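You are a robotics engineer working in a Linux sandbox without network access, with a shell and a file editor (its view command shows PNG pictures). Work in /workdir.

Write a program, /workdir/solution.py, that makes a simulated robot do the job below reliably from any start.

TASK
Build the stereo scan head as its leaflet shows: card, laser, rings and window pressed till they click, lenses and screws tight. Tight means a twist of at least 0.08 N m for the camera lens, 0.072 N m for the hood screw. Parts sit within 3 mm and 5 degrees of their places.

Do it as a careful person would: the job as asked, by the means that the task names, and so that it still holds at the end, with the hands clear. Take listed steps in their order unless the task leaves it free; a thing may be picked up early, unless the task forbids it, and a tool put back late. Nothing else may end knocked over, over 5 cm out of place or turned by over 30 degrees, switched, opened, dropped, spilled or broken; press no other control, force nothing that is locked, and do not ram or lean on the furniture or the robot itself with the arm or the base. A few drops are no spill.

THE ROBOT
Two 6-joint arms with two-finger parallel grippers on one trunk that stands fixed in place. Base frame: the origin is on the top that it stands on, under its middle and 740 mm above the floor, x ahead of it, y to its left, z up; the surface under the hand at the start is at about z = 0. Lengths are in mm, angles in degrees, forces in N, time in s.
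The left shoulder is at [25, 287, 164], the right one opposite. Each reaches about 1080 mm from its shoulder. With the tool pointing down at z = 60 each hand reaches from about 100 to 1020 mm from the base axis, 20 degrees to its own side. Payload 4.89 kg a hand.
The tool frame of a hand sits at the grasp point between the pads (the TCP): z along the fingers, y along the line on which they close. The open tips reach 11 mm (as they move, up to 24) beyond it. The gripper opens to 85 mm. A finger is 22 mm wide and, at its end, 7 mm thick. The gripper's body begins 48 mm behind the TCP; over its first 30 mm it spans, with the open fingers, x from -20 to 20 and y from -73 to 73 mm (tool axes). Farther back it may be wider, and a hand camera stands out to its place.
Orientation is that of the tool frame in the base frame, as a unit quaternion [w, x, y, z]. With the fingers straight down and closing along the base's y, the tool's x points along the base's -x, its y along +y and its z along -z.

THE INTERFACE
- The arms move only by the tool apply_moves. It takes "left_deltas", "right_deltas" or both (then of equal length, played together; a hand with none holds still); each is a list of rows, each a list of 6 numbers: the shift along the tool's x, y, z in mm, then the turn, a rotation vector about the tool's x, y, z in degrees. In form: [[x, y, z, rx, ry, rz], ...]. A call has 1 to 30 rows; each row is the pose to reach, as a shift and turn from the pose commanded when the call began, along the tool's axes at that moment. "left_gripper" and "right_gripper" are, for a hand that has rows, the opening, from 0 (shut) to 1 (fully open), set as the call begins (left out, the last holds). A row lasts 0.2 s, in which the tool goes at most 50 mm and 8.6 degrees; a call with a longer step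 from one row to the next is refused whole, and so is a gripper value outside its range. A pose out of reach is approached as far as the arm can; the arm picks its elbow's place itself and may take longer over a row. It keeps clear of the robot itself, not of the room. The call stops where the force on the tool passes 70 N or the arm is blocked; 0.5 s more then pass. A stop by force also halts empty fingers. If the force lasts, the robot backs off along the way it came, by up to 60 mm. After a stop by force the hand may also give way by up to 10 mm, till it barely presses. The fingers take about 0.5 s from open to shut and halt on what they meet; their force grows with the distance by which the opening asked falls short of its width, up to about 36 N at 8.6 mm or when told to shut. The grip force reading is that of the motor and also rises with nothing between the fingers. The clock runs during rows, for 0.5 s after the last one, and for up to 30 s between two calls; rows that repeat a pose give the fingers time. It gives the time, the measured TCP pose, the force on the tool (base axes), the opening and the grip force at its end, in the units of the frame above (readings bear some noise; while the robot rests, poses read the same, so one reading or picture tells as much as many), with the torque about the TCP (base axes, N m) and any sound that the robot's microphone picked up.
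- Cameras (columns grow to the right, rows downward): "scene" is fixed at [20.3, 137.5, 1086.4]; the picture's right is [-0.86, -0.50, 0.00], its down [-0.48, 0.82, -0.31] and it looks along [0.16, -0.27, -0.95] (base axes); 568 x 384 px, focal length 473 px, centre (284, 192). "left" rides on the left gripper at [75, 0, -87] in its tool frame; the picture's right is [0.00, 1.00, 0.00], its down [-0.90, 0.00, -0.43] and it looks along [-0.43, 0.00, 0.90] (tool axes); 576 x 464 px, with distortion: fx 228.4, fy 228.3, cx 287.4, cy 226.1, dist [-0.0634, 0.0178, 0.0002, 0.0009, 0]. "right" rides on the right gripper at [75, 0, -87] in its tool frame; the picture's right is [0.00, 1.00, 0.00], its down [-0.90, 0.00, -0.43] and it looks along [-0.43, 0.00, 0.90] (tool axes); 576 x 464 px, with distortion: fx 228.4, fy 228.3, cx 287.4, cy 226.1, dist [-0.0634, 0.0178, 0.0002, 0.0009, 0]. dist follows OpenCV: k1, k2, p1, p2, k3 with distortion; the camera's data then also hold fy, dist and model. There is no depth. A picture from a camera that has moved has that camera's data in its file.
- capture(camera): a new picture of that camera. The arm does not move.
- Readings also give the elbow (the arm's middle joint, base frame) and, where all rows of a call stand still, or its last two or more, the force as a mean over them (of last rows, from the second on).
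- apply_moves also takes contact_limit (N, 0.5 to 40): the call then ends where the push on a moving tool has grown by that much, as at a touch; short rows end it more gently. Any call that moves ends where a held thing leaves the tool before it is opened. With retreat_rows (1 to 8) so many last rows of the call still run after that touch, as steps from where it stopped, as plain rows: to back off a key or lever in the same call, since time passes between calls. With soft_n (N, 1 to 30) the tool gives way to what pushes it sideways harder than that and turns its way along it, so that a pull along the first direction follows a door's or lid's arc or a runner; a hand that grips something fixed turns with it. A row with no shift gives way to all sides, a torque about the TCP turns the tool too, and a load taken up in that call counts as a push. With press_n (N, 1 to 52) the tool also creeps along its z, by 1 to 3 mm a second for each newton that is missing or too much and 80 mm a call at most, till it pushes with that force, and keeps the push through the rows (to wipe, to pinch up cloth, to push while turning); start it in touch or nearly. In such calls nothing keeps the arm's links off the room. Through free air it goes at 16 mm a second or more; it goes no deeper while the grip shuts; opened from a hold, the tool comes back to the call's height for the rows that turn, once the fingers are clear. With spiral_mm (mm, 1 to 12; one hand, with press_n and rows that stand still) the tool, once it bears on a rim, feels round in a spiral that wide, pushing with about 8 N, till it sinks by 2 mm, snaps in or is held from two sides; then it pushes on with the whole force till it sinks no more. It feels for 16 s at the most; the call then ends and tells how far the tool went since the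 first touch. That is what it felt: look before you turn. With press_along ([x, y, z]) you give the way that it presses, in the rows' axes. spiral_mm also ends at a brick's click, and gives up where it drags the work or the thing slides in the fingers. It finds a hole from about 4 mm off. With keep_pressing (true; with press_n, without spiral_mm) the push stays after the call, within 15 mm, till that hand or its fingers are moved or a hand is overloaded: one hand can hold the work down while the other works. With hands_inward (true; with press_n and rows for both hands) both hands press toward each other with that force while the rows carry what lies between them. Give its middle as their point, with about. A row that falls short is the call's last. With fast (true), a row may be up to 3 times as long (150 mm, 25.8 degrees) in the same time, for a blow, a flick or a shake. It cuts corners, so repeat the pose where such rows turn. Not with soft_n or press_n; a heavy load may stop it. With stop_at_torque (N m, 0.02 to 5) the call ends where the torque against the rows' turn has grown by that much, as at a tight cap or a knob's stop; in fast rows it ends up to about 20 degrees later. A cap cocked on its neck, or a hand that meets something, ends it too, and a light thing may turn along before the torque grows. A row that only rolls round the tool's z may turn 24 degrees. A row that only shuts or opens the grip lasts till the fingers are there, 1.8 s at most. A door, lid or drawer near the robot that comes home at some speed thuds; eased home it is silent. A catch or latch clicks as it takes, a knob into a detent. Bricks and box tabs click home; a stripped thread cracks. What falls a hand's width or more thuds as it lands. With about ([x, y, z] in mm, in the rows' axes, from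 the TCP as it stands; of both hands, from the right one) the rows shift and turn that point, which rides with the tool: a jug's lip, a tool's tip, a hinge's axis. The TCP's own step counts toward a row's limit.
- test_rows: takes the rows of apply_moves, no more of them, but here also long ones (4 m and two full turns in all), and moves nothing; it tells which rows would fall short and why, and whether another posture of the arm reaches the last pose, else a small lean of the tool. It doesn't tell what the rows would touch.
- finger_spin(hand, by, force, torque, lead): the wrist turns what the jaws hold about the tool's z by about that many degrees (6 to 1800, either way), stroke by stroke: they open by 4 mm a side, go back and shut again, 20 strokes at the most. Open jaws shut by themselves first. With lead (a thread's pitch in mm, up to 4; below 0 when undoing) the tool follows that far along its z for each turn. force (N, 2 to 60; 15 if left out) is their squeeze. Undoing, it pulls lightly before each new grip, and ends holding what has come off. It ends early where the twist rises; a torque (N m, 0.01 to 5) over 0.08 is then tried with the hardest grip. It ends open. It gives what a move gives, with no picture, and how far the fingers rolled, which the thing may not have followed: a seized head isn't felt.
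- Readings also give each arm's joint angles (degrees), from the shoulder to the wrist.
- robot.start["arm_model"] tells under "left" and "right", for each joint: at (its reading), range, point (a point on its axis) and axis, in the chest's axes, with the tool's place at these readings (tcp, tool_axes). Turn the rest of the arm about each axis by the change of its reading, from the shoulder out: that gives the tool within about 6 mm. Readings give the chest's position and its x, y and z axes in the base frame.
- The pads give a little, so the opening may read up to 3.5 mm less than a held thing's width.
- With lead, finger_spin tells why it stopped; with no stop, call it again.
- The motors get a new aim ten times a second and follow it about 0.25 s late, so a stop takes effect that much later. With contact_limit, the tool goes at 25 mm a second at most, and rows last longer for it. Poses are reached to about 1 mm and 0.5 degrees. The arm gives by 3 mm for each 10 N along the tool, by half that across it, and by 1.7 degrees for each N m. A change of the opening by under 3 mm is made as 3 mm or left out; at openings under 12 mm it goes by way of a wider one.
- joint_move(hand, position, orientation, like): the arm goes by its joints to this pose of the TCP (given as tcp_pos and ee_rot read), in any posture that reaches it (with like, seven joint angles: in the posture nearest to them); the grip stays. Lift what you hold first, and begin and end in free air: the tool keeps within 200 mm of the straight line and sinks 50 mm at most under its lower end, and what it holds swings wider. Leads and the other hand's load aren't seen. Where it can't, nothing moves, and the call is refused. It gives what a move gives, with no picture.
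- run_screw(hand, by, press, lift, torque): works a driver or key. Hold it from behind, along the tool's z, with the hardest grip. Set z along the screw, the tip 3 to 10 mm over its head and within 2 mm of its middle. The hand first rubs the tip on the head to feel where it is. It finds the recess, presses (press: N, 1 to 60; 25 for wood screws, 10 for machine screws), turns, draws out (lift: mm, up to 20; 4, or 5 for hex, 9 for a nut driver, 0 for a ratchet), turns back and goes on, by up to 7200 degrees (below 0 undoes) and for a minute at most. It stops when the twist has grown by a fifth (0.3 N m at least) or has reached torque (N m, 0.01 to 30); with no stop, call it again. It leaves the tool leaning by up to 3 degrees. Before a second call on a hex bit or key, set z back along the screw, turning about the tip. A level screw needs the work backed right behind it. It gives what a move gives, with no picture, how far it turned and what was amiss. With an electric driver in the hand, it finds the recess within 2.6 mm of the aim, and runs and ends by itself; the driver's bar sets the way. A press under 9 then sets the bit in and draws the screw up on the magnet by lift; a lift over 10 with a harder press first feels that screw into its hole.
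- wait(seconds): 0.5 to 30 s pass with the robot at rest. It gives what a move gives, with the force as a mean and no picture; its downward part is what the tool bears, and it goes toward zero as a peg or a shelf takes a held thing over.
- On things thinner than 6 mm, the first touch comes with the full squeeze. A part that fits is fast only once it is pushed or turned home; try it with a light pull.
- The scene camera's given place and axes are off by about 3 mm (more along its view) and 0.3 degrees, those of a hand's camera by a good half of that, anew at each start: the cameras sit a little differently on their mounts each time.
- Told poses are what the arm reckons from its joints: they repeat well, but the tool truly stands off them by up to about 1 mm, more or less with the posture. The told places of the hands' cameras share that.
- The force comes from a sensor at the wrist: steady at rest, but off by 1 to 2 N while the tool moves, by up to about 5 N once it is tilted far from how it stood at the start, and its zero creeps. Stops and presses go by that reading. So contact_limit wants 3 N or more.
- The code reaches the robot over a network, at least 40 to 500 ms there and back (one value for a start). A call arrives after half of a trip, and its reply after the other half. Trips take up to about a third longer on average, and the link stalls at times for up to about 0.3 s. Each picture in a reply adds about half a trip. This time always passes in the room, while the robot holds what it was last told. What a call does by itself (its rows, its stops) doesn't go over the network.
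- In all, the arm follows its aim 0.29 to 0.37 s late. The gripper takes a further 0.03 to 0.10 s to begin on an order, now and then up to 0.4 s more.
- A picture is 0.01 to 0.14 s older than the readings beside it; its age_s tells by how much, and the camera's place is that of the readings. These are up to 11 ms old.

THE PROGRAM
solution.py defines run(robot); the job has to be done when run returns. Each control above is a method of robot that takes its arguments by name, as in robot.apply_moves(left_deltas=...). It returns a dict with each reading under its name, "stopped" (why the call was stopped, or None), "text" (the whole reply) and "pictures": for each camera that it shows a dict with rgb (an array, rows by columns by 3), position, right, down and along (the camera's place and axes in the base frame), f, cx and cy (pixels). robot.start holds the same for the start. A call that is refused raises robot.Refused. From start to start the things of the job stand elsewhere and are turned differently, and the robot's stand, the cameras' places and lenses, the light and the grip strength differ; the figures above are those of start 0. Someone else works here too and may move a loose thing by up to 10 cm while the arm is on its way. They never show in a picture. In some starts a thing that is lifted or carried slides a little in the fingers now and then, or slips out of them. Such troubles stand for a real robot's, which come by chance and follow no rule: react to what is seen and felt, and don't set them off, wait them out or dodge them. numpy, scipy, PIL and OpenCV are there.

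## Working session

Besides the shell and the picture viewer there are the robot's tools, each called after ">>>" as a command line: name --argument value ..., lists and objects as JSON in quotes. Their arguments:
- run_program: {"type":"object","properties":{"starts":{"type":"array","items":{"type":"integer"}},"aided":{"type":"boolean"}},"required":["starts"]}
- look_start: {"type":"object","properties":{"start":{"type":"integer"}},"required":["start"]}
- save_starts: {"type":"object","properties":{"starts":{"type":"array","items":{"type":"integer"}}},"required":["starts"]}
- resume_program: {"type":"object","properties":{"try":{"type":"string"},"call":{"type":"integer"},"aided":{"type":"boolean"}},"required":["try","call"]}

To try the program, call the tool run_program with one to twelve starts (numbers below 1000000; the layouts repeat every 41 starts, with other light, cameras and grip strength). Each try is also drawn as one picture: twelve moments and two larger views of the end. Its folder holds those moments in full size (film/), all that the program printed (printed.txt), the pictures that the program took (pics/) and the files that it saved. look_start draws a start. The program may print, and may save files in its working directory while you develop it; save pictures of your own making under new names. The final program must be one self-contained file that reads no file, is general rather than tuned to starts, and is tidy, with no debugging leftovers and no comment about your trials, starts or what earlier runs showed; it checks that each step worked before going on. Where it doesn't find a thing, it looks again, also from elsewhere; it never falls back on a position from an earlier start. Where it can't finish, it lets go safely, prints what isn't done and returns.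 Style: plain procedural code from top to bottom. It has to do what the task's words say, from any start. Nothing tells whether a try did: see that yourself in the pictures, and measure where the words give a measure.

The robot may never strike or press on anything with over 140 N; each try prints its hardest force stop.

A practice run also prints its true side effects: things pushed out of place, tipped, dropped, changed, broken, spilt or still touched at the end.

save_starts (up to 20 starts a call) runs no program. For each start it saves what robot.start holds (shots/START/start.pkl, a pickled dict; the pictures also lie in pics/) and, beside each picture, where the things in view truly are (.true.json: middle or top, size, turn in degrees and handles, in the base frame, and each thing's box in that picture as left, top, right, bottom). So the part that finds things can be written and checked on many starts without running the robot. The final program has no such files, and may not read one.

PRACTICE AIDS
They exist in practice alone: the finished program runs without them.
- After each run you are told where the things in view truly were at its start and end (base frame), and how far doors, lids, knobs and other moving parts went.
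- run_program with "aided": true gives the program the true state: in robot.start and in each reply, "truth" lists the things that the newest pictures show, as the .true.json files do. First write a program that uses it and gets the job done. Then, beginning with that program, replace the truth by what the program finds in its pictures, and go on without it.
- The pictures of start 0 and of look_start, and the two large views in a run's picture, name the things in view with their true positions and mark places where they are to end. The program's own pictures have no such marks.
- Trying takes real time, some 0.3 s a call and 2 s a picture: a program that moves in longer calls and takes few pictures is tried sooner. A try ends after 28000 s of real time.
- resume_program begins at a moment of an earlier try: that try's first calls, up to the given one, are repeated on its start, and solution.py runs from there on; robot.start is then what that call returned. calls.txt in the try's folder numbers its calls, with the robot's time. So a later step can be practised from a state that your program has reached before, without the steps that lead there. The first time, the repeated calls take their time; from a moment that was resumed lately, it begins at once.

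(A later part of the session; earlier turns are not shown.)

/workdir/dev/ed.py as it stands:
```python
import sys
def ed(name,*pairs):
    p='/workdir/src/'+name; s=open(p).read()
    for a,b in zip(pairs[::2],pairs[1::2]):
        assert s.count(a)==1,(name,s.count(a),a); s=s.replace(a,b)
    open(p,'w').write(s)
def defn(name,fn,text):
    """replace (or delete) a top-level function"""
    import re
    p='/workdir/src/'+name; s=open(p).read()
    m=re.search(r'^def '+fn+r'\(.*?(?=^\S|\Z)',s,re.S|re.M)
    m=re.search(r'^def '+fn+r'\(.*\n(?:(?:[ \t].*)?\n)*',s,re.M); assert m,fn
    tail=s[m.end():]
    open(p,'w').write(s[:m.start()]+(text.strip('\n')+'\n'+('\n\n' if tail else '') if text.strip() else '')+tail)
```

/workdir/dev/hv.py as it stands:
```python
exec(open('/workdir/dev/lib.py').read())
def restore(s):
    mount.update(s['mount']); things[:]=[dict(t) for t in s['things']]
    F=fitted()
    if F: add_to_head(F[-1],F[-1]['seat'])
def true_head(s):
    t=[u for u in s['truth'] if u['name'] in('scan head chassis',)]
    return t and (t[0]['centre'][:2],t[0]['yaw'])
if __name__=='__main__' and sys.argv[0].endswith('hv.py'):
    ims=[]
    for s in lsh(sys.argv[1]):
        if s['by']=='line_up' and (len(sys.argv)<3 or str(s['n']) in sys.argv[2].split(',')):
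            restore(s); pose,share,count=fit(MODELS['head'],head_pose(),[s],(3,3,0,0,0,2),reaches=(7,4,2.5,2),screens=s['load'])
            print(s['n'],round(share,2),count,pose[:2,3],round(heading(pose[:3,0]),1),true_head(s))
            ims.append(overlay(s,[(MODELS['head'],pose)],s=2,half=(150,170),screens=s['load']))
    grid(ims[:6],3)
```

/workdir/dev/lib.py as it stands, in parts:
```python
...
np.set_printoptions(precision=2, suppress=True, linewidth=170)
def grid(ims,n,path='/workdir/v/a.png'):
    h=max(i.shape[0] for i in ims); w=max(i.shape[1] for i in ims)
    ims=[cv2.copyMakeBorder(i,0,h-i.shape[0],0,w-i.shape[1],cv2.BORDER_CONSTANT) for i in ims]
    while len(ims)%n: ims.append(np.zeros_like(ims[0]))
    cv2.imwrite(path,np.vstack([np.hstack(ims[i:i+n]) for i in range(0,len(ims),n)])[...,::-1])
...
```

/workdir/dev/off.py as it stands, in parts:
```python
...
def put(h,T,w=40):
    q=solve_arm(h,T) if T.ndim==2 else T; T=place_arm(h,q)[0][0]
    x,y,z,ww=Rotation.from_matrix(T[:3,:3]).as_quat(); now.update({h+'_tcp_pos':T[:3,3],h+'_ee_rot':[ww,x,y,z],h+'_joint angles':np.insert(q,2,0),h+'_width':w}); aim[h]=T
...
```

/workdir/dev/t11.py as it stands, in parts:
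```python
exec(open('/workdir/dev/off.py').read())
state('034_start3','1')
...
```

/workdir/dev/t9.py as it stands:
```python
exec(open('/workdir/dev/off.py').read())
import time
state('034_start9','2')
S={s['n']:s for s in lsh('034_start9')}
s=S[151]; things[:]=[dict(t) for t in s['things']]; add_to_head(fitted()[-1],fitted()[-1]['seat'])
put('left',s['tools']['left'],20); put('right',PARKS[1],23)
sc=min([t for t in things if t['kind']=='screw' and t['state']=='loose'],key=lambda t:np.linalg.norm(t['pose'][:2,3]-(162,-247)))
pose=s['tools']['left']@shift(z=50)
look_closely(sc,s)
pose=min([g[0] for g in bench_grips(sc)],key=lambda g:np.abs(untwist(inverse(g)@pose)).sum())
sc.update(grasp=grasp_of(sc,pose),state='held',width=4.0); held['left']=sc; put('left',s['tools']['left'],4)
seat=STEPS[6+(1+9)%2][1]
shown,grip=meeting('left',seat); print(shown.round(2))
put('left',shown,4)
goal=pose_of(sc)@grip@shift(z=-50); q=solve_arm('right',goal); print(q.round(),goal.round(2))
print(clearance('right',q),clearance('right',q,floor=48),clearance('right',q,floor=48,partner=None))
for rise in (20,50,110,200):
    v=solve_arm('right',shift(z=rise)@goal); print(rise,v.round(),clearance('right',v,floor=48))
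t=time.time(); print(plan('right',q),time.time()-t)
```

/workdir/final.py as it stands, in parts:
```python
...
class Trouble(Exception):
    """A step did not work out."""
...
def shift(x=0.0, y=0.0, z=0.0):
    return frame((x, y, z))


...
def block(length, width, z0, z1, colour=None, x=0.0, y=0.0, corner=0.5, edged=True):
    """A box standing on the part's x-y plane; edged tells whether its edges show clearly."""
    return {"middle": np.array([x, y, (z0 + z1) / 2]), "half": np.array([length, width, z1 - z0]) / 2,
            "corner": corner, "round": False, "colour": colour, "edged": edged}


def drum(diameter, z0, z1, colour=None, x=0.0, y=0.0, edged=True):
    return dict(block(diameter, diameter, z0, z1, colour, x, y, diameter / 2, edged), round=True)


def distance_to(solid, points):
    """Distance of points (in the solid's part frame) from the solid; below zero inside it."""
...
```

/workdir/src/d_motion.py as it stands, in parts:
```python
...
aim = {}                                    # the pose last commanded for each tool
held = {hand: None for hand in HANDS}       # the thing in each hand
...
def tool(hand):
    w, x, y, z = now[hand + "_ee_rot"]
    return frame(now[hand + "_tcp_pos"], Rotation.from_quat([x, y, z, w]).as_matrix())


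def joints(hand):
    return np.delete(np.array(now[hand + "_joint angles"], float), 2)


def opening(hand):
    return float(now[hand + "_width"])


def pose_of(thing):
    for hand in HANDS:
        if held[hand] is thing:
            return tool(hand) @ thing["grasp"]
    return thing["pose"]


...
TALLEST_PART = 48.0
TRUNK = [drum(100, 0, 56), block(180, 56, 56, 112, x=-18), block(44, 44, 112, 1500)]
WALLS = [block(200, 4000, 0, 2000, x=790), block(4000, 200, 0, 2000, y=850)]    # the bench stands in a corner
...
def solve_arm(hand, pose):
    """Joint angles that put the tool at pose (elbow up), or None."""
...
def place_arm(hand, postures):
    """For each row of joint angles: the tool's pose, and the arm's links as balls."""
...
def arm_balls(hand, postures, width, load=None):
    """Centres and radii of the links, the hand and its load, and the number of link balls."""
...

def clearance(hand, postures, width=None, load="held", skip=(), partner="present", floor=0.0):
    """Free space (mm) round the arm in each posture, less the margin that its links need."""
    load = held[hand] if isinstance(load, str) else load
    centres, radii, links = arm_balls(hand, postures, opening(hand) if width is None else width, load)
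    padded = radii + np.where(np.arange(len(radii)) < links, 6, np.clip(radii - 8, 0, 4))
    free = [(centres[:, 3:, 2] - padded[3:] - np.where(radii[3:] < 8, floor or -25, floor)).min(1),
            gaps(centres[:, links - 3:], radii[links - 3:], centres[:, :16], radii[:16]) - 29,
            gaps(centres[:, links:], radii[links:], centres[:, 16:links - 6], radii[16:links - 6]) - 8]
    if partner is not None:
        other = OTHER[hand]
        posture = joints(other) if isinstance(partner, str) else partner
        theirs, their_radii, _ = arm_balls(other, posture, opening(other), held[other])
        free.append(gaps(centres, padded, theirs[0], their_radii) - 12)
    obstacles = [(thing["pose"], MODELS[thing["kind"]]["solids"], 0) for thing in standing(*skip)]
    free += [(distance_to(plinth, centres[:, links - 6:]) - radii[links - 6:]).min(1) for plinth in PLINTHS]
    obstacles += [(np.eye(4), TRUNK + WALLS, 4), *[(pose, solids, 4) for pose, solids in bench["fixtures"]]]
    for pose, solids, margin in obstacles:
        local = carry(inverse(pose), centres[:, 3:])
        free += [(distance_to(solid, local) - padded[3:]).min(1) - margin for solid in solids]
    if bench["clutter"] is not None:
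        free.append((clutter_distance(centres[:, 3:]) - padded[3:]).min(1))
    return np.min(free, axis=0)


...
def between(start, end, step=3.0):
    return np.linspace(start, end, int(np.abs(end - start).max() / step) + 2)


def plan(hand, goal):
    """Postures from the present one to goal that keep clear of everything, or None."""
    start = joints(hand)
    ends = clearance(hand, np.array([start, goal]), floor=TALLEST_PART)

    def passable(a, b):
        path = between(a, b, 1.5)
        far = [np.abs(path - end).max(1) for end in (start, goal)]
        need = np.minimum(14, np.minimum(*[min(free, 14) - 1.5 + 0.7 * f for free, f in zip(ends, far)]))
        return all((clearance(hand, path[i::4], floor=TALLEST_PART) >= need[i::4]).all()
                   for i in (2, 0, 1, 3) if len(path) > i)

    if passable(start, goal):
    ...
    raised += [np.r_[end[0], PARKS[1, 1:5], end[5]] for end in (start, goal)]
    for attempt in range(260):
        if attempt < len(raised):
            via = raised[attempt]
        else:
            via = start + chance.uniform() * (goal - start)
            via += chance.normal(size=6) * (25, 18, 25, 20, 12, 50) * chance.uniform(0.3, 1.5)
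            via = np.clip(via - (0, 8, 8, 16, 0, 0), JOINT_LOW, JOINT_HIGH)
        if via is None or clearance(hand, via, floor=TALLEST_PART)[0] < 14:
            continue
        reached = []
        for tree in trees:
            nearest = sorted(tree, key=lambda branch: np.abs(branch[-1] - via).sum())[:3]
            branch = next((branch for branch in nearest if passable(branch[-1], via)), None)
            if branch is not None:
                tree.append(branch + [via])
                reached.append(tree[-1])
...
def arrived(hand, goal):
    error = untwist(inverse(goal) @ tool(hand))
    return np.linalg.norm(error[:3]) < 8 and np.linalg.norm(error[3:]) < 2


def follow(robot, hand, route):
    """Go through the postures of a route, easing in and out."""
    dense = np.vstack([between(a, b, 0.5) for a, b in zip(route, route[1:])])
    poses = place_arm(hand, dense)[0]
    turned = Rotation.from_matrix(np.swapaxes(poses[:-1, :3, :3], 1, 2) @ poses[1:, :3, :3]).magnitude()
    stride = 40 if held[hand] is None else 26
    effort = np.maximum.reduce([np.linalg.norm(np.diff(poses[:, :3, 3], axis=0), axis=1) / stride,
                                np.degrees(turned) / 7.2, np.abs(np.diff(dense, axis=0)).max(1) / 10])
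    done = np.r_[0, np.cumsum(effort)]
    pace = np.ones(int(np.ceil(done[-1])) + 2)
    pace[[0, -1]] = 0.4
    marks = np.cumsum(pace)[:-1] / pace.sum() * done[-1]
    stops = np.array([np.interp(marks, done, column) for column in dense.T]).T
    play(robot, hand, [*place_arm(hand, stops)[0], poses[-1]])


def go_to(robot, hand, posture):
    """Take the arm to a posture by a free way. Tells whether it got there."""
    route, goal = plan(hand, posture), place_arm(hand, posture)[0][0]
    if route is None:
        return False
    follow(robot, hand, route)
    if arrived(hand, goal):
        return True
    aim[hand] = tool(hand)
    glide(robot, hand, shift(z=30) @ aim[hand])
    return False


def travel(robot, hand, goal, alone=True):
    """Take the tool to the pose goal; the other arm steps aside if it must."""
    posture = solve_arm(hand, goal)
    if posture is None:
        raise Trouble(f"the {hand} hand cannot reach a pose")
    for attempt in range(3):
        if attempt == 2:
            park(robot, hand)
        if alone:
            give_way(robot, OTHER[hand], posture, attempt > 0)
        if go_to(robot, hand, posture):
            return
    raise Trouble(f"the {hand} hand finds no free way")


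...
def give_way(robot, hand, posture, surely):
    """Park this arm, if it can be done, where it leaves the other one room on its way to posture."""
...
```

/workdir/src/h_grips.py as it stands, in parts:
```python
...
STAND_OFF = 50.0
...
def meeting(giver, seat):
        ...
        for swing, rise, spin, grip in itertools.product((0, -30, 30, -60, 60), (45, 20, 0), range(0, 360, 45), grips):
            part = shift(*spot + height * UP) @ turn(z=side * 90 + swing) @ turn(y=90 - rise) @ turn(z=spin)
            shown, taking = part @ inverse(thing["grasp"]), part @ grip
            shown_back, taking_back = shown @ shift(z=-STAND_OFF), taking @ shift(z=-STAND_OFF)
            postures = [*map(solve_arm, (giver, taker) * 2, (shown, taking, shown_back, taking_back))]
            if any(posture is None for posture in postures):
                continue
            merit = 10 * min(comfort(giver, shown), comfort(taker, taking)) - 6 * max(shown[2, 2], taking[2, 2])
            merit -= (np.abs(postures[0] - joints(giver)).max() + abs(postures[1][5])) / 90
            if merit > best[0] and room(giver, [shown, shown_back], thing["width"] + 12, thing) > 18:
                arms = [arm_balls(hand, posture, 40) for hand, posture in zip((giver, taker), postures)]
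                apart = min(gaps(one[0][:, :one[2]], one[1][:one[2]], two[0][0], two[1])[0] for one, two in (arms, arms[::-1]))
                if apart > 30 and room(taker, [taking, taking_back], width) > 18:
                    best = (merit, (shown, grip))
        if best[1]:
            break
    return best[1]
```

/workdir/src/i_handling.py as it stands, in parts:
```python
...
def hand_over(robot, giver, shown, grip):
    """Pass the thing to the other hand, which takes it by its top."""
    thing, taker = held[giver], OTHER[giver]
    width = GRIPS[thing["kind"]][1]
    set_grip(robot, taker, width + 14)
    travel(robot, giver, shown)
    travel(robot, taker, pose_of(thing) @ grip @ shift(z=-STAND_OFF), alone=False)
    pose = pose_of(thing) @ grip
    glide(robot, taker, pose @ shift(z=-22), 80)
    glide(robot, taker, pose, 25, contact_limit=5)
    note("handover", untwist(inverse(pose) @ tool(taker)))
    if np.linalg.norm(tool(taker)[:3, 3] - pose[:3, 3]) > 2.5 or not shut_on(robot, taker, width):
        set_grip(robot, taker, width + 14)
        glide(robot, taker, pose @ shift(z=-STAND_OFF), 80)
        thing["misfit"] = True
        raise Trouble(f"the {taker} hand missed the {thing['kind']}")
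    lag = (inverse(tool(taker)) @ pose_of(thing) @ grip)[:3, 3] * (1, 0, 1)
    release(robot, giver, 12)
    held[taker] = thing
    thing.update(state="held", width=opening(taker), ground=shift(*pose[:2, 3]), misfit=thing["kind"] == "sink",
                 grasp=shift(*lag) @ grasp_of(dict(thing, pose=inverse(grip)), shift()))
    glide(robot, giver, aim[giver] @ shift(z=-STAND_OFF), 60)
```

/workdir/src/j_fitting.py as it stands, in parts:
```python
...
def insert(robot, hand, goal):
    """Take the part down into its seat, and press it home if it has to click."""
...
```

```bash
cd /workdir && cat > dev/t10.py <<'EOF'
exec(open('/workdir/dev/off.py').read())
import collections
D=[d for s in ('035_start0','035_start1','036_start0','036_start1') for d in pickle.load(open(f'/workdir/runs/{s}/map.pkl','rb'))]
for h in HANDS: put(h,PARKS[1])
G=np.mgrid[-400:120:10,0:1,20:1100:10].reshape(3,-1).T.astype(float)
free=np.full(len(G),999.); bad=[]
for d in D:
    m=re.search(r'row (\d+): the arm would meet the robot',d['text']); f=re.search(r'fall short: row (\d+)',d['text'])
    k=int(f[1])-1 if f else 30
    c,r,l=arm_balls(d['hand'],d['path'],d['w'])
    for i in range(4,k):
        free=np.minimum(free,(np.linalg.norm(G[:,None]-c[i,3:][None],axis=-1)-r[3:]).min(1))
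    if m and int(m[1])-1==k: bad.append((c[k],r,l,c[k-1]))
pickle.dump((G,free,bad),open('/workdir/dev/m10.pkl','wb')); print(len(bad))
F=free.reshape(52,-1).T[::-1]
im=cv2.applyColorMap(np.uint8(np.clip((F+30)*2,0,255)),cv2.COLORMAP_JET); im=cv2.resize(im,None,fx=8,fy=8,interpolation=cv2.INTER_NEAREST)
for x in range(-400,120,100): cv2.line(im,(int((x+400)*.8),0),(int((x+400)*.8),900),(255,255,255)); cv2.putText(im,str(x),(int((x+400)*.8),20),0,.4,(255,255,255))
for z in range(100,1100,100): y=int((1100-z)*.8); cv2.line(im,(0,y),(420,y),(255,255,255)); cv2.putText(im,str(z),(0,y),0,.4,(255,255,255))
cv2.imwrite('/workdir/v/a.png',im)
for z in range(100,1000,50):
    row=free[G[:,2]==z]; xs=G[G[:,2]==z,0]; print(z,[(int(x),int(v)) for x,v in zip(xs,row) if v>-8 and x>-300][:14])
EOF
python3 dev/t10.py
```

```text
701
100 [(-290, 59), (-280, 52), (-270, 44), (-260, 38), (-250, 33), (-240, 26), (-230, 18), (-220, 13), (-210, 9), (-200, 9), (-190, 12), (-180, 13), (-170, 15), (-160, 18)]
150 [(-290, 75), (-280, 69), (-270, 62), (-260, 55), (-250, 48), (-240, 43), (-230, 39), (-220, 36), (-210, 36), (-200, 37), (-190, 37), (-180, 38), (-170, 39), (-160, 40)]
200 [(-290, 85), (-280, 78), (-270, 71), (-260, 65), (-250, 60), (-240, 56), (-230, 50), (-220, 44), (-210, 39), (-200, 35), (-190, 34), (-180, 35), (-170, 38), (-160, 41)]
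250 [(-290, 84), (-280, 74), (-270, 64), (-260, 55), (-250, 45), (-240, 36), (-230, 27), (-220, 19), (-210, 13), (-200, 9), (-190, 5), (-180, 8), (-170, 10), (-160, 13)]
300 [(-290, 76), (-280, 68), (-270, 60), (-260, 53), (-250, 47), (-240, 42), (-230, 37), (-220, 33), (-210, 31), (-200, 32), (-190, 33), (-180, 34), (-170, 35), (-160, 37)]
350 [(-290, 76), (-280, 69), (-270, 63), (-260, 58), (-250, 54), (-240, 51), (-230, 50), (-220, 50), (-210, 50), (-200, 50), (-190, 43), (-180, 37), (-170, 32), (-160, 30)]
400 [(-290, 56), (-280, 48), (-270, 40), (-260, 33), (-250, 28), (-240, 23), (-230, 20), (-220, 20), (-210, 17), (-200, 18), (-190, 18), (-180, 19), (-170, 17), (-160, 11)]
450 [(-290, 46), (-280, 37), (-270, 29), (-260, 21), (-250, 12), (-240, 6), (-230, 5), (-220, 0), (-210, -3), (-200, -1), (-190, 0), (-180, 5), (-170, 6), (-160, 10)]
500 [(-290, 46), (-280, 47), (-270, 45), (-260, 37), (-250, 30), (-240, 24), (-230, 20), (-220, 15), (-210, 9), (-200, 5), (-190, 7), (-180, 3), (-170, 3), (-160, 5)]
550 [(-290, 29), (-280, 30), (-270, 32), (-260, 36), (-250, 39), (-240, 43), (-230, 43), (-220, 37), (-210, 31), (-200, 27), (-190, 26), (-180, 27), (-170, 29), (-160, 23)]
600 [(-290, 53), (-280, 53), (-270, 55), (-260, 58), (-250, 60), (-240, 63), (-230, 66), (-220, 61), (-210, 57), (-200, 52), (-190, 45), (-180, 38), (-170, 33), (-160, 29)]
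650 [(-290, 95), (-280, 95), (-270, 94), (-260, 87), (-250, 81), (-240, 75), (-230, 68), (-220, 59), (-210, 51), (-200, 43), (-190, 36), (-180, 30), (-170, 26), (-160, 25)]
700 [(-290, 101), (-280, 95), (-270, 88), (-260, 79), (-250, 71), (-240, 63), (-230, 55), (-220, 47), (-210, 38), (-200, 29), (-190, 21), (-180, 14), (-170, 10), (-160, 9)]
750 [(-290, 103), (-280, 94), (-270, 85), (-260, 76), (-250, 67), (-240, 58), (-230, 50), (-220, 42), (-210, 35), (-200, 30), (-190, 25), (-180, 22), (-170, 21), (-160, 17)]
800 [(-290, 92), (-280, 83), (-270, 74), (-260, 65), (-250, 56), (-240, 47), (-230, 39), (-220, 32), (-210, 26), (-200, 21), (-190, 18), (-180, 18), (-170, 20), (-160, 19)]
850 [(-290, 101), (-280, 92), (-270, 84), (-260, 76), (-250, 68), (-240, 61), (-230, 55), (-220, 49), (-210, 44), (-200, 41), (-190, 39), (-180, 39), (-170, 39), (-160, 36)]
900 [(-290, 127), (-280, 120), (-270, 113), (-260, 107), (-250, 102), (-240, 96), (-230, 92), (-220, 88), (-210, 85), (-200, 81), (-190, 76), (-180, 73), (-170, 70), (-160, 68)]
950 [(-290, 163), (-280, 158), (-270, 152), (-260, 147), (-250, 142), (-240, 137), (-230, 131), (-220, 125), (-210, 118), (-200, 112), (-190, 103), (-180, 93), (-170, 84), (-160, 75)]
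```

View /workdir/v/a.png

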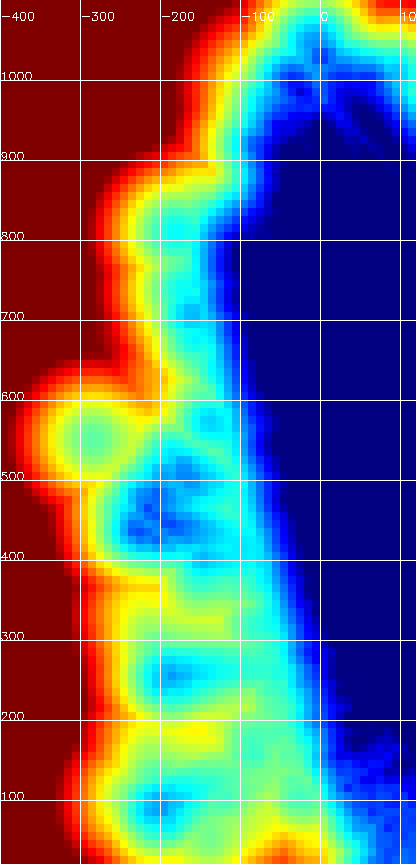

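```bash
cd /workdir && cat > dev/t.py <<'EOF'
exec(open('/workdir/dev/off.py').read())
G,free,bad=pickle.load(open('/workdir/dev/m10.pkl','rb'))
for w in (44,60,80):
    T=[drum(100, 0, 56), block(180, 56, 56, 112, x=-18), block(322, w, 112, 1500, x=-139)]
    v=[]
    for c,r,l,cp in bad:
        pad=r+np.where(np.arange(len(r))<l,6,np.clip(r-8,0,4))
        d=np.stack([distance_to(s,c[3:])-pad[3:]-4 for s in T],-1); i=d.min(1).argmin(); v.append((d.min(),i+3-l,*c[i+3]))
    v=np.array(v); print(w,np.percentile(v[:,0],[50,90,95,99,100]),(v[:,0]>0).sum()); print(v[np.argsort(-v[:,0])][:12].round())
EOF
python3 dev/t.py
```

```text
44 [-55.18 -31.03 -24.25 -13.56   8.42] 3
[[  8. -14.  87. -37. 428.]
 [  4. -14.  82. -39. 425.]
 [  3.  24. -98. -45. 838.]
 [ -4.  15. -15.  55.  59.]
 [ -9.  22. -16. -33. 161.]
 [-10.  11. -18.  20. 197.]
 [-10.   8.  38.  32. 679.]
 [-14.  28. -60.  20. 472.]
 [-14.  27. -10.  16. 203.]
 [-15.  11.  15.  -8. 120.]
 [-15.  36.  25. -21. 185.]
 [-15.  27. -96. -15. 527.]]
60 [-61.37 -34.88 -27.83 -17.57   7.12] 2
[[  7. -14.  87. -37. 428.]
 [  3. -14.  82. -39. 425.]
 [ -4.  15. -15.  55.  59.]
 [ -5.  24. -98. -45. 838.]
 [-13.   8.  38.  32. 679.]
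 [-15.  11.  15.  -8. 120.]
 [-17.  22. -16. -33. 161.]
 [-18.  11. -18.  20. 197.]
 [-21.   5. -44. -38. 264.]
 [-22.  28. -60.  20. 472.]
 [-22.  27. -10.  16. 203.]
 [-23.  38.   9.  27. 190.]]
80 [-68.25 -39.28 -33.73 -23.96   6.77] 2
[[  7. -14.  87. -37. 428.]
 [  2. -14.  82. -39. 425.]
 [-11.  24.  15.  49. 143.]
 [-13.   8.  38.  32. 679.]
 [-15.  11.  15.  -8. 120.]
 [-15.  24. -98. -45. 838.]
 [-24.  27.   6. -13. 139.]
 [-24. -16.  56.  42. 439.]
 [-25.  31.   8.   3. 135.]
 [-25.  11.   5. -12. 157.]
 [-26.  11.  42.   9.  88.]
 [-27.  22. -16. -33. 161.]]
```

```bash
cd /workdir && python3 - <<'EOF'
import sys; sys.path.insert(0,'dev')
from ed import *
ed('d_motion.py','block(44, 44, 112, 1500)]','block(322, 60, 112, 1500, x=-139)]',
'''def follow(robot, hand, route):
    """Go through the postures of a route, easing in and out."""
    dense = np.vstack([between(a, b, 0.5) for a, b in zip(route, route[1:])])
    poses''','''def follow(robot, hand, dense):
    """Go along a dense run of postures, easing in and out."""
    poses''')
defn('d_motion.py','go_to','''
def go_to(robot, hand, posture):
    """Take the arm to a posture by a free way; if it is held up, it backs off. Tells whether it got there."""
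    route = plan(hand, posture)
    if route is None:
        return False
    path = np.vstack([between(a, b, 0.5) for a, b in zip(route, route[1:])])
    follow(robot, hand, path)
    if arrived(hand, place_arm(hand, posture)[0][0]):
        return True
    aim[hand], reached = tool(hand), np.abs(path - joints(hand)).max(1).argmin()
    follow(robot, hand, np.vstack([between(joints(hand), path[reached], 0.5), path[reached::-1][:60]]))
    return False
''')
ed('i_handling.py','''    travel(robot, giver, shown)
    travel(robot, taker, pose_of(thing) @ grip @ shift(z=-STAND_OFF), alone=False)
''','''    thing["misfit"] = True
    waiting = {giver: shown, taker: shown @ thing["grasp"] @ grip @ shift(z=-STAND_OFF)}
    for first in (giver, taker):
        travel(robot, first, waiting[first])
        if go_to(robot, OTHER[first], solve_arm(OTHER[first], waiting[OTHER[first]])):
            break
    else:
        raise Trouble("the hands find no way to meet")
''','''        thing["misfit"] = True
        raise Trouble(f"the {taker} hand missed''','''        raise Trouble(f"the {taker} hand missed''')
ed('d_motion.py','def travel(robot, hand, goal, alone=True):','def travel(robot, hand, goal):','''        if alone:
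            give_way(robot, OTHER[hand], posture, attempt > 0)''','''        give_way(robot, OTHER[hand], posture, attempt > 0)''')
ed('h_grips.py','''            merit -= (np.abs(postures[0] - joints(giver)).max() + abs(postures[1][5])) / 90
''','''            merit -= (np.abs(postures[0] - joints(giver)).max() + abs(postures[1][5])) / 90
            merit += 4 * side * (shown[1, 2] - taking[1, 2])        # each wrist stays on its own side
''')
EOF
python3 dev/t9.py | tail -9 | cut -c1-200; dev/sm 034_start11 'touch|probe' 170 | sed -n '/===== 3/,$p' | head -30;  dev/sm 034_start14 'touch' 170 | sed -n '/===== 2/,$p' | head -90
```

```text
 [  -0.79    0.08    0.61 -118.47]
 [  -0.5     0.5    -0.71  167.52]
 [   0.      0.      0.      1.  ]]
[35.05] [35.05] [46.]
20 [  3.  -4. 123.  94.  51. -81.] [46.]
50 [  3.  -6. 119.  89.  51. -81.] [43.93]
110 [  3.  -9. 113.  79.  51. -81.] [46.]
200 [  3. -10. 101.  66.  51. -81.] [46.]
[array([-160.,  -10.,   20.,   10.,   90.,    0.]), array([  2.75,  -2.25, 124.37,  97.51,  51.05, -81.07])] 0.044806718826293945
===== 3 screw 132
 > way screw left -19.17 False 34.0 40.0
 > close screw [0.77 0.4 0.77 0.77 0.77 0.62 0.48 0.47 0.45 0.4 0.4 0.36 0.35 0.29 0.26 0.25] 0.7 [-0.08 -1.11 -0.74 -0.03 0. 0. ]
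 > short 31.26 [ -0.71 -0.74 -38.41 -0.07 -0.29 0.28]
 > TROUBLE the left hand missed the screw
 > way screw right 7.04 rough 37.78 25.98
 > close screw [0.26 0.12 0.42 0.41 0.38 0.36 0.36 0.33 0.31 0.27 0.23 0.23 0.18 0.17 0.15 0.12 0.05 0. 0. ] 0.6 [ 3.89 -0.05 35.78 -158.4 0. 17.21]
 > head 0.11 1 867 [3.78 3.58 0. 0. 0. 3.26]
 > way screw right 7.04 rough 37.78 25.98
 > close screw [0.12 0.08 0.4 0.39 0.35 0.33 0.33 0.32 0.3 0.28 0.27 0.26 0.23 0.2 0.18 0.18 0.17] 0.47 [ 5.8 2.28 53.43 65.78 0. -7.15]
 > head 0.11 1 811 [ 3.23 -0.67 0. 0. 0. 1.53]
 > way screw right 7.04 rough 37.78 25.98
 > close screw [0.16 0.22 0.49 0.39 0.38 0.37 0.35 0.34 0.31 0.29 0.29 0.26 0.24 0.21 0.21 0.18 0.16] 0.48 [ 5.51 -1.22 50.71 57.45 -0. -6.24]
 > head 0.1 1 835 [3.87 1.16 0. 0. 0. 1.88]
 > head 0.92 2 3354 [-38.55 23.09 0. 0. 0. -6.9 ]
 > TROUBLE there is no room to take the screw
 > TROUBLE there is no room to take the screw
 > head 0.98 1 3212 [-0.13 0.16 0. 0. 0. -0. ]
 > TROUBLE there is no room to take the screw
 > TROUBLE there is no room to take the screw
 > TROUBLE there is no room to take the screw
 > head 0.94 1 2778 [ 0.17 -0.13 0. 0. 0. 0.06]
 > TROUBLE there is no room to take the screw
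 > TROUBLE there is no room to take the screw
 > TROUBLE there is no room to take the screw
===== 2 screw 112
 > way screw left 33.03 False 20 0.0
 > close screw [0.79 0.69 0.78 0.78 0.69 0.68 0.41 0.35 0.06] 0.93 [ 0.17 1.1 1.57 0.9 -0. -0.1 ]
 > short -0.28 [-0.82 0.02 0.28 -0.11 0.03 -0.11]
 > rose -0.1
 > handover [-0.05 -0.02 0.33 -0.16 0.05 -0.3 ]
 TRUE held screw [0. 0.6 0.1] tilt 0 believed 0.1
 > head 1.03 1 388 [ 0.13 -0.14 0. 0. 0. 0.04]
 > probe [0. 0.] [-0.32 0.7 ] 21.7
 > probe [0.4 0. ] [ 0.86 -0.03] 21.7
 > probe [-0.4 -0.2] [-1.35 -0.17] 17.1
 > probe [-1. -0.2] [ 0.14 -0.52] 21.8
 > probe [-1. 0.] [-2.03 0.65] 4.4
 > fitted screw 0.0
 > MODE over
===== 3 screw 142
 > way screw left 33.54 False 20 0.0
 > close screw [0.79 0.67 0.77 0.6 0.53 0.49] 0.92 [-0.07 0.47 -0.63 0.48 0. -0.05]
 > short -0.68 [-0.29 0.43 0.68 -0.16 -0.02 -0.24]
 > rose 0.1
 > handover [ 0.07 0.05 0.31 -0.05 -0.05 0.15]
 TRUE held screw [1.3 0. 0.5] tilt 1 believed 0.2
 > head 0.71 7 119 [-0.68 -0.05 0. 0. 0. 0.04]
 > probe [0. 0.] [0.23 0.13] 22.23
 > probe [-0.6 0. ] [-0.4 -0.85] 22.13
 > probe [-0.6 0.2] [-0.97 0.06] 22.03
 > probe [ 0.6 -0.4] [ 0.52 -0.38] 21.93
 > probe [-0.2 0.8] [-0.43 1.65] 21.93
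 > probe [1. 0.4] [ 1.21 -0.69] 22.23
 > probe [0.4 0.8] [0.16 1.23] 22.03
 > probe [1. 0.2] [1.03 0.21] 22.23
 > probe [-0.4 0.6] [-0.36 0.65] 21.93
 > probe [-0.4 -0.2] [-0.29 -0.55] 22.13
 > probe [-1.2 -0.6] [-1.19 -0.53] 22.13
 > probe [ 0.4 -1. ] [ 0.4 -1.07] 22.23
 > probe [-1.2 0.8] [-1.15 0.77] 22.03
 > probe [1. 1.] [0.96 1.31] 22.23
 > probe [1.8 0. ] [ 1.82 -0.21] 22.03
 > probe [-1.8 0. ] [-1.88 -0.11] 21.93
 > probe [0.4 0.6] [0.24 0.43] 22.13
 > probe [1.6 0.6] [1.75 0.79] 22.13
 > probe [-1. -1.2] [-0.6 -0.95] 22.13
 > probe [-0.4 0. ] [-0.88 -0.04] 21.83
 > TROUBLE the screw does not go in
 > way screw right 57.81 True 25 0.0
 > close screw [0.69 0.72] 0.79 [-1.86 0.06 0. 0. 0. 0. ]
 > short -4.49 [ 0.64 -0.56 4.49 -0.23 -0.23 0. ]
 > rose 0.1
 TRUE held screw [-0.7 0.8 -4.3] tilt 2 believed 0.4
 > head 1.03 1 390 [ 0.85 0.12 0. 0. 0. -0.04]
 > probe [0. 0.] [-0.36 -0.08] 17.31
 > probe [-0.2 0. ] [-0.16 0.01] 17.31
 > probe [-0.2 0. ] [-0.16 -0.09] 17.31
 > probe [-0.2 0. ] [-0.97 -0.56] 17.41
 > probe [-0.6 -0.2] [-0.94 0.54] 15.81
 > fitted screw 0.0
 > head 0.84 7 218 [-0.03 -0.66 0. 0. 0. -0.3 ]
 > top 2.98
 > top -0.55
 > spin the jaws are shut, and hold nothing [ -0.1 0.4 0. -0.01 -0.23 -35.03]
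 > spin the jaws are shut, and hold nothing [ -0.1 0.4 0. -0.01 -0.23 -35.03]
 > spin the jaws are shut, and hold nothing [ -0.1 0.4 0. -0.01 -0.23 -35.03]
 > spin the jaws are shut, and hold nothing [ -0.1 0.4 0. -0.01 -0.23 -35.03]
 > spin the jaws are shut, and hold nothing [ -0.09 0.5 0. -0.01 -0.35 -35.03]
 > top -4.92
 > tightened screw False -4.36
 > TROUBLE the screw is not tight
 > head 0.71 1 1461 [ 0.97 -1.13 0. 0. 0. 1.08]
 > TROUBLE there is no room to take the screw
 > head 0.9 13 1955 [ 4.85 -0.32 0. 0. 0. 0.08]
 > TROUBLE there is no room to take the screw
 > TROUBLE there is no room to take the screw
 > TROUBLE there is no room to take the screw
 > head 0.79 13 2632 [-0.03 0.41 0. 0. 0. -0.01]
 > TROUBLE there is no room to take the screw
 > TROUBLE there is no room to take the screw
 > TROUBLE there is no room to take the screw
 > head 0.77 13 1810 [-0.05 -0.07 0. 0. 0. -0.01]
```

```bash
cd /workdir && grep -h "spiral" runs/*/log.txt runs/*/printed.txt | cut -c1-420 | head -20; dev/lg 034_start11 220 | sed -n '/===== 3/,$p' | head -24
```

```text
#61 126.3 apply_moves {'left_deltas': 3, 'press_n': 10, 'spiral_mm': 3} l:[312.9, -74.1, 46.6] F[-0.5, -0.1, 0.8] w24.8 left_mean force: [-1.93, 0.75, 5.85] | right_mean force: [0.23, 0.44, 0.32] | the left tool went since the first touch: [0.5, -0.1, -7.2] | stopped in row 3 (left hand): it sank and bears again, or is held from two sides; the commanded pose is now the measured one STOP:stopped in row 3 (left hand): 
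#491 1034.0 apply_moves {'left_deltas': 3, 'press_n': 25, 'spiral_mm': 3} l:[320.8, -115.8, 73.8] F[-0.8, 0.1, 1.1] w26.8 left_mean force: [-1.28, -0.39, 7.72] | right_mean force: [1.97, 0.97, -0.04] | the left tool went since the first touch: [2.3, -4.5, -8.4] | heard: snap | stopped in row 3 (left hand): it sank and bears again, or is held from two sides; the commanded pose is now the measured one STOP:stopped in r
#92 178.2 apply_moves {'right_deltas': 3, 'press_n': 10, 'spiral_mm': 3.5} r:[336.2, -91.9, 51.8] F[2.1, -1.4, 6.6] w5.6 left_mean force: [-0.1, 0.03, -0.29] | right_mean force: [0.25, -0.38, 7.77] | the right tool went since the first touch: [-0.5, 0.5, -4.5] 
  > after spiral [-0.04  0.52  3.7 ]
#91 164.7 apply_moves {'right_deltas': 3, 'press_n': 10, 'spiral_mm': 3.5} r:[337.3, -95.5, 48.1] F[0.7, 0.6, 0.8] w5.6 left_mean force: [-0.02, -0.31, -0.59] | right_mean force: [-0.22, -0.1, 6.75] | the right tool went since the first touch: [0.2, -0.1, -4.2] | heard: snap | stopped in row 3 (right hand): it sank and bears again, or is held from two sides; the commanded pose is now the measured one STOP:stopped in 
  > after spiral [0.96 0.27 0.8 ]
#91 167.9 apply_moves {'right_deltas': 3, 'press_n': 10, 'spiral_mm': 3.5} r:[337.7, -96.0, 47.2] F[0.2, 0.6, 0.9] w5.6 left_mean force: [-0.02, -0.04, 0.26] | right_mean force: [0.16, 0.21, 6.78] | the right tool went since the first touch: [1.0, 0.6, -5.1] | heard: snap | stopped in row 3 (right hand): it sank and bears again, or is held from two sides; the commanded pose is now the measured one STOP:stopped in row
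  > after spiral [1.36 0.31 0.  ]
#151 301.1 apply_moves {'right_deltas': 3, 'press_n': 10, 'spiral_mm': 3.5} r:[322.9, -110.3, 60.1] F[-2.5, 2.2, 4.6] w20.0 left_mean force: [-0.22, -0.45, -0.51] | right_mean force: [1.34, -0.47, 7.61] | the right tool went since the first touch: [7.7, 5.5, -7.1] 
  > after spiral [7.77 5.62 0.96]
#199 397.5 apply_moves {'right_deltas': 3, 'press_n': 10, 'spiral_mm': 3.5} r:[318.6, -21.0, 43.8] F[-2.8, -0.5, 6.7] w28.8 left_mean force: [-0.21, -0.62, -0.58] | right_mean force: [0.25, 0.73, 7.05] | the right tool went since the first touch: [-0.5, 1.7, 0.0] 
  > after spiral [ 0.81  2.37 -0.1 ]
#223 439.7 apply_moves {'right_deltas': 3, 'press_n': 10, 'spiral_mm': 3.5} r:[314.6, -88.3, 46.0] F[0.2, 0.8, -0.1] w58.0 left_mean force: [-0.35, -0.58, -0.66] | right_mean force: [-0.09, 1.09, 3.69] | the right tool went since the first touch: [1.0, -0.3, -5.2] | stopped in row 3 (right hand): it sank and bears again, or is held from two sides; the commanded pose is now the measured one STOP:stopped in row 3 (righ
  > after spiral [1.52 0.01 2.8 ]
#225 459.2 apply_moves {'right_deltas': 3, 'press_n': 10, 'spiral_mm': 3.5} r:[315.7, -89.6, 43.8] F[1.8, 5.5, 5.1] w58.0 left_mean force: [-0.4, -0.55, -0.75] | right_mean force: [0.17, 0.92, 6.24] | the right tool went since the first touch: [0.8, -1.4, -2.0] 
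  > after spiral [ 2.02 -2.49  1.  ]
===== 3 screw 132
  > way screw left -19.17 False 34.0 40.0
#133 273.5 {'left': 1, 'left_gripper': 0.4} l:[312.2, 88.6, 144.9] F[1.8, 1.6, -0.3] w34.0  
#134 279.6 {'right': 26} r:[17.1, -578.3, 726.5] F[0.1, 0.1, -0.5] w15.6  
#135 285.1 {'left': 22} l:[207.2, -329.5, 66.7] F[-3.0, 3.9, 8.7] w39.6  
#136 snap left by approach
  > close screw [0.77 0.4  0.77 0.77 0.77 0.62 0.48 0.47 0.45 0.4  0.4  0.36 0.35 0.29 0.26 0.25] 0.7 [-0.08 -1.11 -0.74 -0.03  0.    0.  ]
#137 288.9 {'left': 2} l:[205.2, -339.9, 59.9] F[-0.5, 0.6, 5.7] w40.7  
#138 290.1 {'left': 5, 'contact_limit': 5} l:[203.2, -341.2, 57.3] F[-1.2, 0.4, 2.3] w42.1 stopped in row 2 (left hand) TOUCH
  > short 31.26 [ -0.71  -0.74 -38.41  -0.07  -0.29   0.28]
#139 291.8 {'left': 1, 'left_gripper': 0.44421220779969267} l:[204.0, -340.4, 57.6] F[-0.8, 1.2, 4.1] w43.7  
#140 292.7 {'left': 1} l:[209.2, -336.6, 66.7] F[1.4, -1.0, 1.9] w41.6  
  > TROUBLE the left hand missed the screw
  > way screw right 7.04 rough 37.78 25.98
#141 295.5 {'right': 1, 'right_gripper': 0.44449464300636565} r:[17.4, -578.2, 726.4] F[0.0, 0.3, -0.5] w37.5  
#142 302.4 {'left': 30} l:[440.2, 483.5, 465.4] F[0.6, -0.6, 0.3] w38.0  
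#143 308.6 {'right': 27} r:[204.4, -339.5, 72.9] F[2.6, 2.2, 7.6] w38.9  
#144 snap right by approach
  > close screw [0.26 0.12 0.42 0.41 0.38 0.36 0.36 0.33 0.31 0.27 0.23 0.23 0.18 0.17 0.15 0.12 0.05 0.   0.  ] 0.6 [   3.89   -0.05   35.78 -158.4     0.     17.21]
#145 310.6 {'left': 1, 'left_gripper': 0.10588235294117647} l:[440.5, 483.3, 465.3] F[0.5, -0.5, 0.4] w8.5  
#146 316.8 {'right': 27} r:[17.3, -578.0, 725.7] F[-0.5, 0.0, -0.7] w37.5  
#147 323.4 {'left': 29} l:[181.4, -318.2, 170.3] F[0.1, -0.2, 0.1] w8.5  
#148 snap left by look_round
#149 325.4 {'left': 5} l:[193.0, -322.1, 170.2] F[-0.5, 0.1, -0.2] w8.5  
```

```bash
cd /workdir && for r in runs/03[34]_*; do echo $r; dev/sm $(basename $r) | awk '/===== [0-9]+ screw/{f=1} f' | grep -E "TRUE held screw|probe|> head|handover|fitted" | cut -c1-70 | awk '/probe/{n++; last=$0; next} /fitted/{print "      probes",n,last; n=0; next} /TRUE/{print}'; done
```

```text
runs/033_start0
runs/033_start1
runs/033_start2
runs/033_start3
runs/034_start1
 TRUE held screw [-0.2 0.2 -0.9] tilt 3 believed 0.2
      probes 1  > probe [0. 0.] [-6.98 0.16] 10.88
 TRUE held screw [-0.4 0.3 0.1] tilt 0 believed 0.0
      probes 1  > probe [0. 0.] [ 0.26 -0.15] 5.06
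runs/034_start11
 TRUE held screw [0.4 0.3 0.6] tilt 2 believed 0.0
      probes 1  > probe [0. 0.] [0.31 0.61] 5.43
runs/034_start14
 TRUE held screw [0. 0.6 0.1] tilt 0 believed 0.1
      probes 5  > probe [-1. 0.] [-2.03 0.65] 4.4
 TRUE held screw [1.3 0. 0.5] tilt 1 believed 0.2
 TRUE held screw [-0.7 0.8 -4.3] tilt 2 believed 0.4
      probes 25  > probe [-0.6 -0.2] [-0.94 0.54] 15.81
runs/034_start15
 TRUE held screw [-1. -0.5 -0. ] tilt 1 believed 0.1
      probes 1  > probe [0. 0.] [ 0.31 -0.13] 4.27
 TRUE held screw [ 1. -0.4 -0. ] tilt 1 believed 0.3
      probes 4  > probe [-0.8 0. ] [-1.27 -0.58] 4.99
runs/034_start2
 TRUE held screw [-1.4 -0.2 -2.4] tilt 4 believed 0.4
      probes 1  > probe [0. 0.] [-7.34 -0.36] 11.96
 TRUE held screw [-1.2 -0.2 0.5] tilt 2 believed 0.4
      probes 3  > probe [0.4 0. ] [ 1.18 -0.1 ] 5.31
runs/034_start3
runs/034_start5
 TRUE held screw [-0.7 0.4 -1.3] tilt 1 believed 0.1
 TRUE held screw [-0.4 0.7 0.3] tilt 1 believed 0.3
      probes 1  > probe [0. 0.] [-0.07 -0.29] 4.71
 TRUE held screw [0. 0.5 0.1] tilt 1 believed 0.4
      probes 1  > probe [0. 0.] [-0.33 0.25] 4.51
runs/034_start6
 TRUE held screw [ 0.5 -0.1 -0.7] tilt 2 believed 0.2
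      probes 1  > probe [0. 0.] [0.23 0.16] 3.01
 TRUE held screw [0.8 0.1 0. ] tilt 2 believed 0.4
      probes 11  > probe [ 0. -0.4] [ 0.39 -0.3 ] 4.71
runs/034_start7
 TRUE held screw [ 3. -0.3 -2.9] tilt 1 believed 0.3
      probes 1  > probe [0. 0.] [ 8.69 -0.23] 13.93
 TRUE held screw [0.5 0.2 0.9] tilt 1 believed 0.2
      probes 4  > probe [-0.6 0. ] [-0.79 0.21] 5.1
runs/034_start9
 TRUE held screw [ 0.5 0.6 -1.1] tilt 2 believed 0.0
      probes 15  > probe [ 0. -0.6] [-6.63 -1.16] 11.61
 TRUE held screw [-1.2 -0.3 2.2] tilt 0 believed 0.3
      probes 3  > probe [0.4 0. ] [ 1.19 -0.63] 6.45
```

```bash
cd /workdir && cat dev/show.py; python3 dev/show.py 034_start11 131,136,148 1; dev/lg 034_start11 220 | sed -n '/===== 2/,/===== 3/p' | tail -22
```

```text
"""show.py RUN n1,n2,.. [scale] : snaps with believed things overlaid"""
exec(open('/workdir/dev/hv.py').read().split("if __name__")[0])
ims=[]; sc=float(sys.argv[3]) if len(sys.argv)>3 else 1
for s in lsh(sys.argv[1],[int(x) for x in sys.argv[2].split(',')]):
    restore(s); im=cv2.resize(u8(s)[:380],None,fx=sc,fy=sc,interpolation=cv2.INTER_CUBIC)
    for t in things:
        if len(sys.argv)>4 and t['kind'] not in sys.argv[4]: continue
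        e=visible_edges(MODELS[t['kind']],t['pose'],s,spacing=3)
        for p in (project(s,carry(t['pose'],e[:,:3])) if len(e) else []): cv2.circle(im,tuple((((p+0.5)*sc-0.5)*16).astype(int)),10,(255,0,255),-1,cv2.LINE_AA,4)
    cv2.putText(im,f"{s['n']} {s['hand']} {s['by']}",(5,18),0,0.55,(255,0,0),2); ims.append(im)
grid(ims,min(len(ims),2 if sc>=1 else 3))
#120 248.3 {'right': 5, 'contact_limit': 5} r:[297.6, 11.7, 131.2] F[-2.8, -0.5, -1.8] w23.2  
  > handover [ 0.62 -0.23  0.31  0.05  0.35 -0.02]
#121 249.5 {'right': 1, 'right_gripper': 0.0} r:[297.3, 11.9, 131.2] F[-4.9, 0.3, -1.1] w8.7  
#122 250.7 {'left': 1, 'left_gripper': 0.18705882352941178} l:[292.5, 52.6, 115.7] F[1.4, 1.8, 0.2] w16.1  
#123 252.7 {'left': 5} l:[312.3, 88.7, 145.0] F[1.7, 1.5, 0.1] w16.1  
#124 258.1 {'right': 22} r:[271.8, -184.3, 134.6] F[-1.3, 0.2, -0.8] w8.7  
#125 261.3 {'right': 12} r:[237.0, -277.6, 122.0] F[0.0, 0.9, -0.5] w8.7  
#126 snap right by line_up
  TRUE held screw off in tool axes [0.4 0.3 0.6] tilt 2 believed 0.0
  > head 0.96 1 581 [ 1.16  0.46  0.    0.    0.   -0.25]
#127 262.9 {'right': 1, 'contact_limit': 6} r:[235.2, -277.1, 110.6] F[0.0, 0.4, 0.2] w8.7  
#128 264.8 {'right': 5, 'contact_limit': 4} r:[235.2, -277.1, 97.7] F[-0.5, 0.2, -0.2] w8.7  
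#129 268.2 {'right': 16, 'contact_limit': 3.5} r:[236.3, -277.5, 78.1] F[-0.4, 0.1, 0.5] w8.7 stopped in row 14 (right hand) TOUCH
  > touch 5.43
  > probe [0. 0.] [0.31 0.61] 5.43
#130 269.4 {'right': 1, 'right_gripper': 0.18470588235294116} r:[236.3, -277.5, 78.1] F[-0.2, 0.1, 0.1] w15.6  
#131 270.6 {'right': 2} r:[236.2, -277.7, 85.5] F[-0.3, 0.2, -0.4] w15.6  
#132 271.9 {'right': 3} r:[235.9, -277.2, 135.9] F[-0.2, 0.2, -0.8] w15.6  
  > fitted screw 0.0
STATE 2 call 132
  > MODE over
===== 3 screw 132
```

View /workdir/v/a.png

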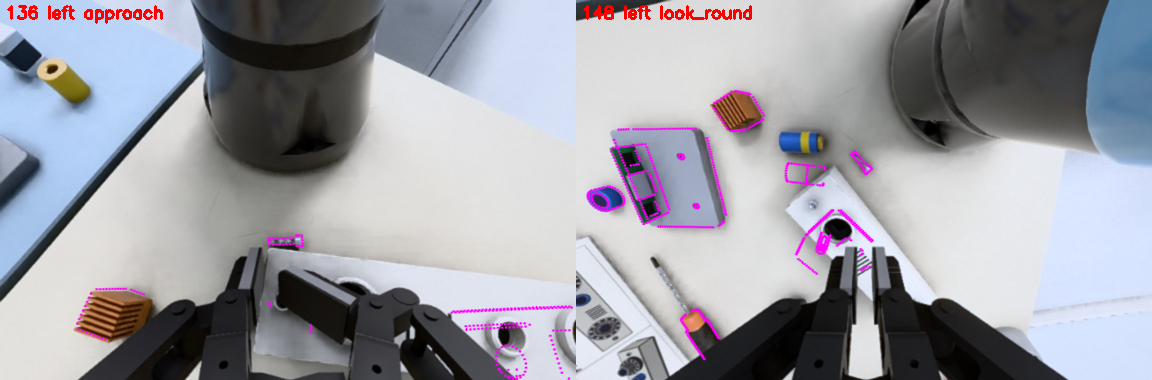

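```bash
cd /workdir && python3 - <<'EOF'
import sys; sys.path.insert(0,'dev')
from ed import *
ed('d_motion.py','partner="present", floor=0.0):','partner="present"):',
'''    free = [(centres[:, 3:, 2] - padded[3:] - np.where(radii[3:] < 8, floor or -25, floor)).min(1),''',
'''    free = [(centres[:, 3:, 2] - padded[3:] + 25 * (radii[3:] < 8)).min(1),''',
'''def plan(hand, goal):''','''def margins(hand, postures):
    """For each posture: the free space round the arm, and how high it stays over the tallest part."""
    centres, radii, _ = arm_balls(hand, postures, opening(hand), held[hand])
    return np.c_[clearance(hand, postures), (centres[:, 3:, 2] - radii[3:]).min(1) - TALLEST_PART]


def plan(hand, goal):''',
'''    ends = clearance(hand, np.array([start, goal]), floor=TALLEST_PART)
''','''    ends = np.minimum(margins(hand, np.array([start, goal])), 14) - 1.5
''',
'''        far = [np.abs(path - end).max(1) for end in (start, goal)]
        need = np.minimum(14, np.minimum(*[min(free, 14) - 1.5 + 0.7 * f for free, f in zip(ends, far)]))
        return all((clearance(hand, path[i::4], floor=TALLEST_PART) >= need[i::4]).all()
                   for i in (2, 0, 1, 3) if len(path) > i)
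''','''        need = np.minimum(*[free + 0.7 * np.abs(path - end).max(1)[:, None] for free, end in zip(ends, (start, goal))])
        return all((margins(hand, path[i::4]) >= np.minimum(need[i::4], 14)).all() for i in (2, 0, 1, 3) if len(path) > i)
''','''clearance(hand, via, floor=TALLEST_PART)[0] < 14''','''margins(hand, via).min() < 14''')
EOF
grep -n "floor" src/*.py; for f in runs/0[23]*/log.txt; do grep -H -E "TROUBLE.*(slipped|slid)|SLID" $f | sed 's#runs/##; s#/log.txt##'; done; echo; for f in runs/0[23]*/log.txt; do echo -n "$(dirname $f | sed 's#runs/##'):$(grep -c '> short' $f) "; done
```

```text
src/f_clutter.py:42:    cells = np.floor((points - CORNER) / CELL).astype(int)
022_start8:  > SLID
023_start8:  > SLID
025_start8:  > SLID
025_start8:  > SLID
025_start8:  > SLID
025_start8:  > SLID
025_start8:  > SLID
025_start8:  > SLID
025_start8:  > SLID
025_start8:  > SLID
025_start8:  > SLID
025_start8:  > SLID
025_start8:  > SLID
028_start0:  > SLID
028_start1:  > TROUBLE the chassis slipped out of the right hand
028_start1:  > SLID
028_start1:  > SLID
028_start1:  > SLID
028_start1:  > SLID
028_start2:  > SLID
028_start2:  > SLID
028_start2:  > SLID
028_start2:  > TROUBLE the laser slipped out of the left hand
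030_start11:  > SLID
030_start11:  > SLID
030_start11:  > SLID
030_start11:  > SLID
030_start11:  > SLID
030_start11:  > SLID
030_start4:  > TROUBLE the card slipped out of the left hand
030_start5:  > SLID
030_start5:  > SLID
030_start5:  > SLID
030_start5:  > SLID
030_start6:  > SLID
030_start6:  > SLID
030_start6:  > TROUBLE the screw slipped out of the left hand
030_start7:  > SLID
030_start7:  > SLID
030_start7:  > SLID
030_start7:  > TROUBLE the screw slipped out of the right hand
030_start7:  > TROUBLE the screw slipped out of the right hand
030_start7:  > SLID
030_start7:  > SLID
030_start7:  > TROUBLE the lens slipped out of the right hand
031_start0:  > TROUBLE the card slipped out of the left hand
031_start14:  > TROUBLE the screw slipped out of the left hand
031_start14:  > TROUBLE the screw slipped out of the right hand
031_start14:  > TROUBLE the lens slipped out of the left hand
031_start2:  > TROUBLE the screw slipped out of the right hand
031_start3:  > TROUBLE the screw slipped out of the right hand
031_start5:  > TROUBLE the screw slipped out of the left hand
031_start6:  > TROUBLE the screw slipped out of the right hand
034_start1:  > TROUBLE the screw slipped out of the right hand
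034_start2:  > TROUBLE the screw slipped out of the right hand
034_start3:  > TROUBLE the screw slipped out of the right hand
034_start5:  > TROUBLE the screw slipped out of the right hand
034_start9:  > TROUBLE the screw slipped out of the left hand

020_start8:0 021_start10:0 021_start13:0 021_start14:0 021_start16:0 021_start19:0 021_start2:0 021_start5:0 021_start7:0 022_start8:1 023_start8:1 024_start8:23 025_start8:14 026_start8:1 027_start8:1 028_start0:13 028_start1:34 028_start2:14 029_start0:0 030_start0:0 030_start1:0 030_start10:0 030_start11:12 030_start13:0 030_start2:0 030_start3:0 030_start4:1 030_start5:11 030_start6:18 030_start7:14 030_start9:0 031_start0:1 031_start1:0 031_start11:19 031_start14:19 031_start2:19 031_start3:10 031_start5:9 031_start6:9 031_start7:17 031_start9:7 032_start9:0 033_start0:0 033_start1:0 033_start2:0 033_start3:0 034_start1:5 034_start11:3 034_start14:4 034_start15:4 034_start2:4 034_start3:4 034_start5:4 034_start6:4 034_start7:4 034_start9:5 035_start0:0 035_start1:0 036_start0:0 036_start1:0 
```

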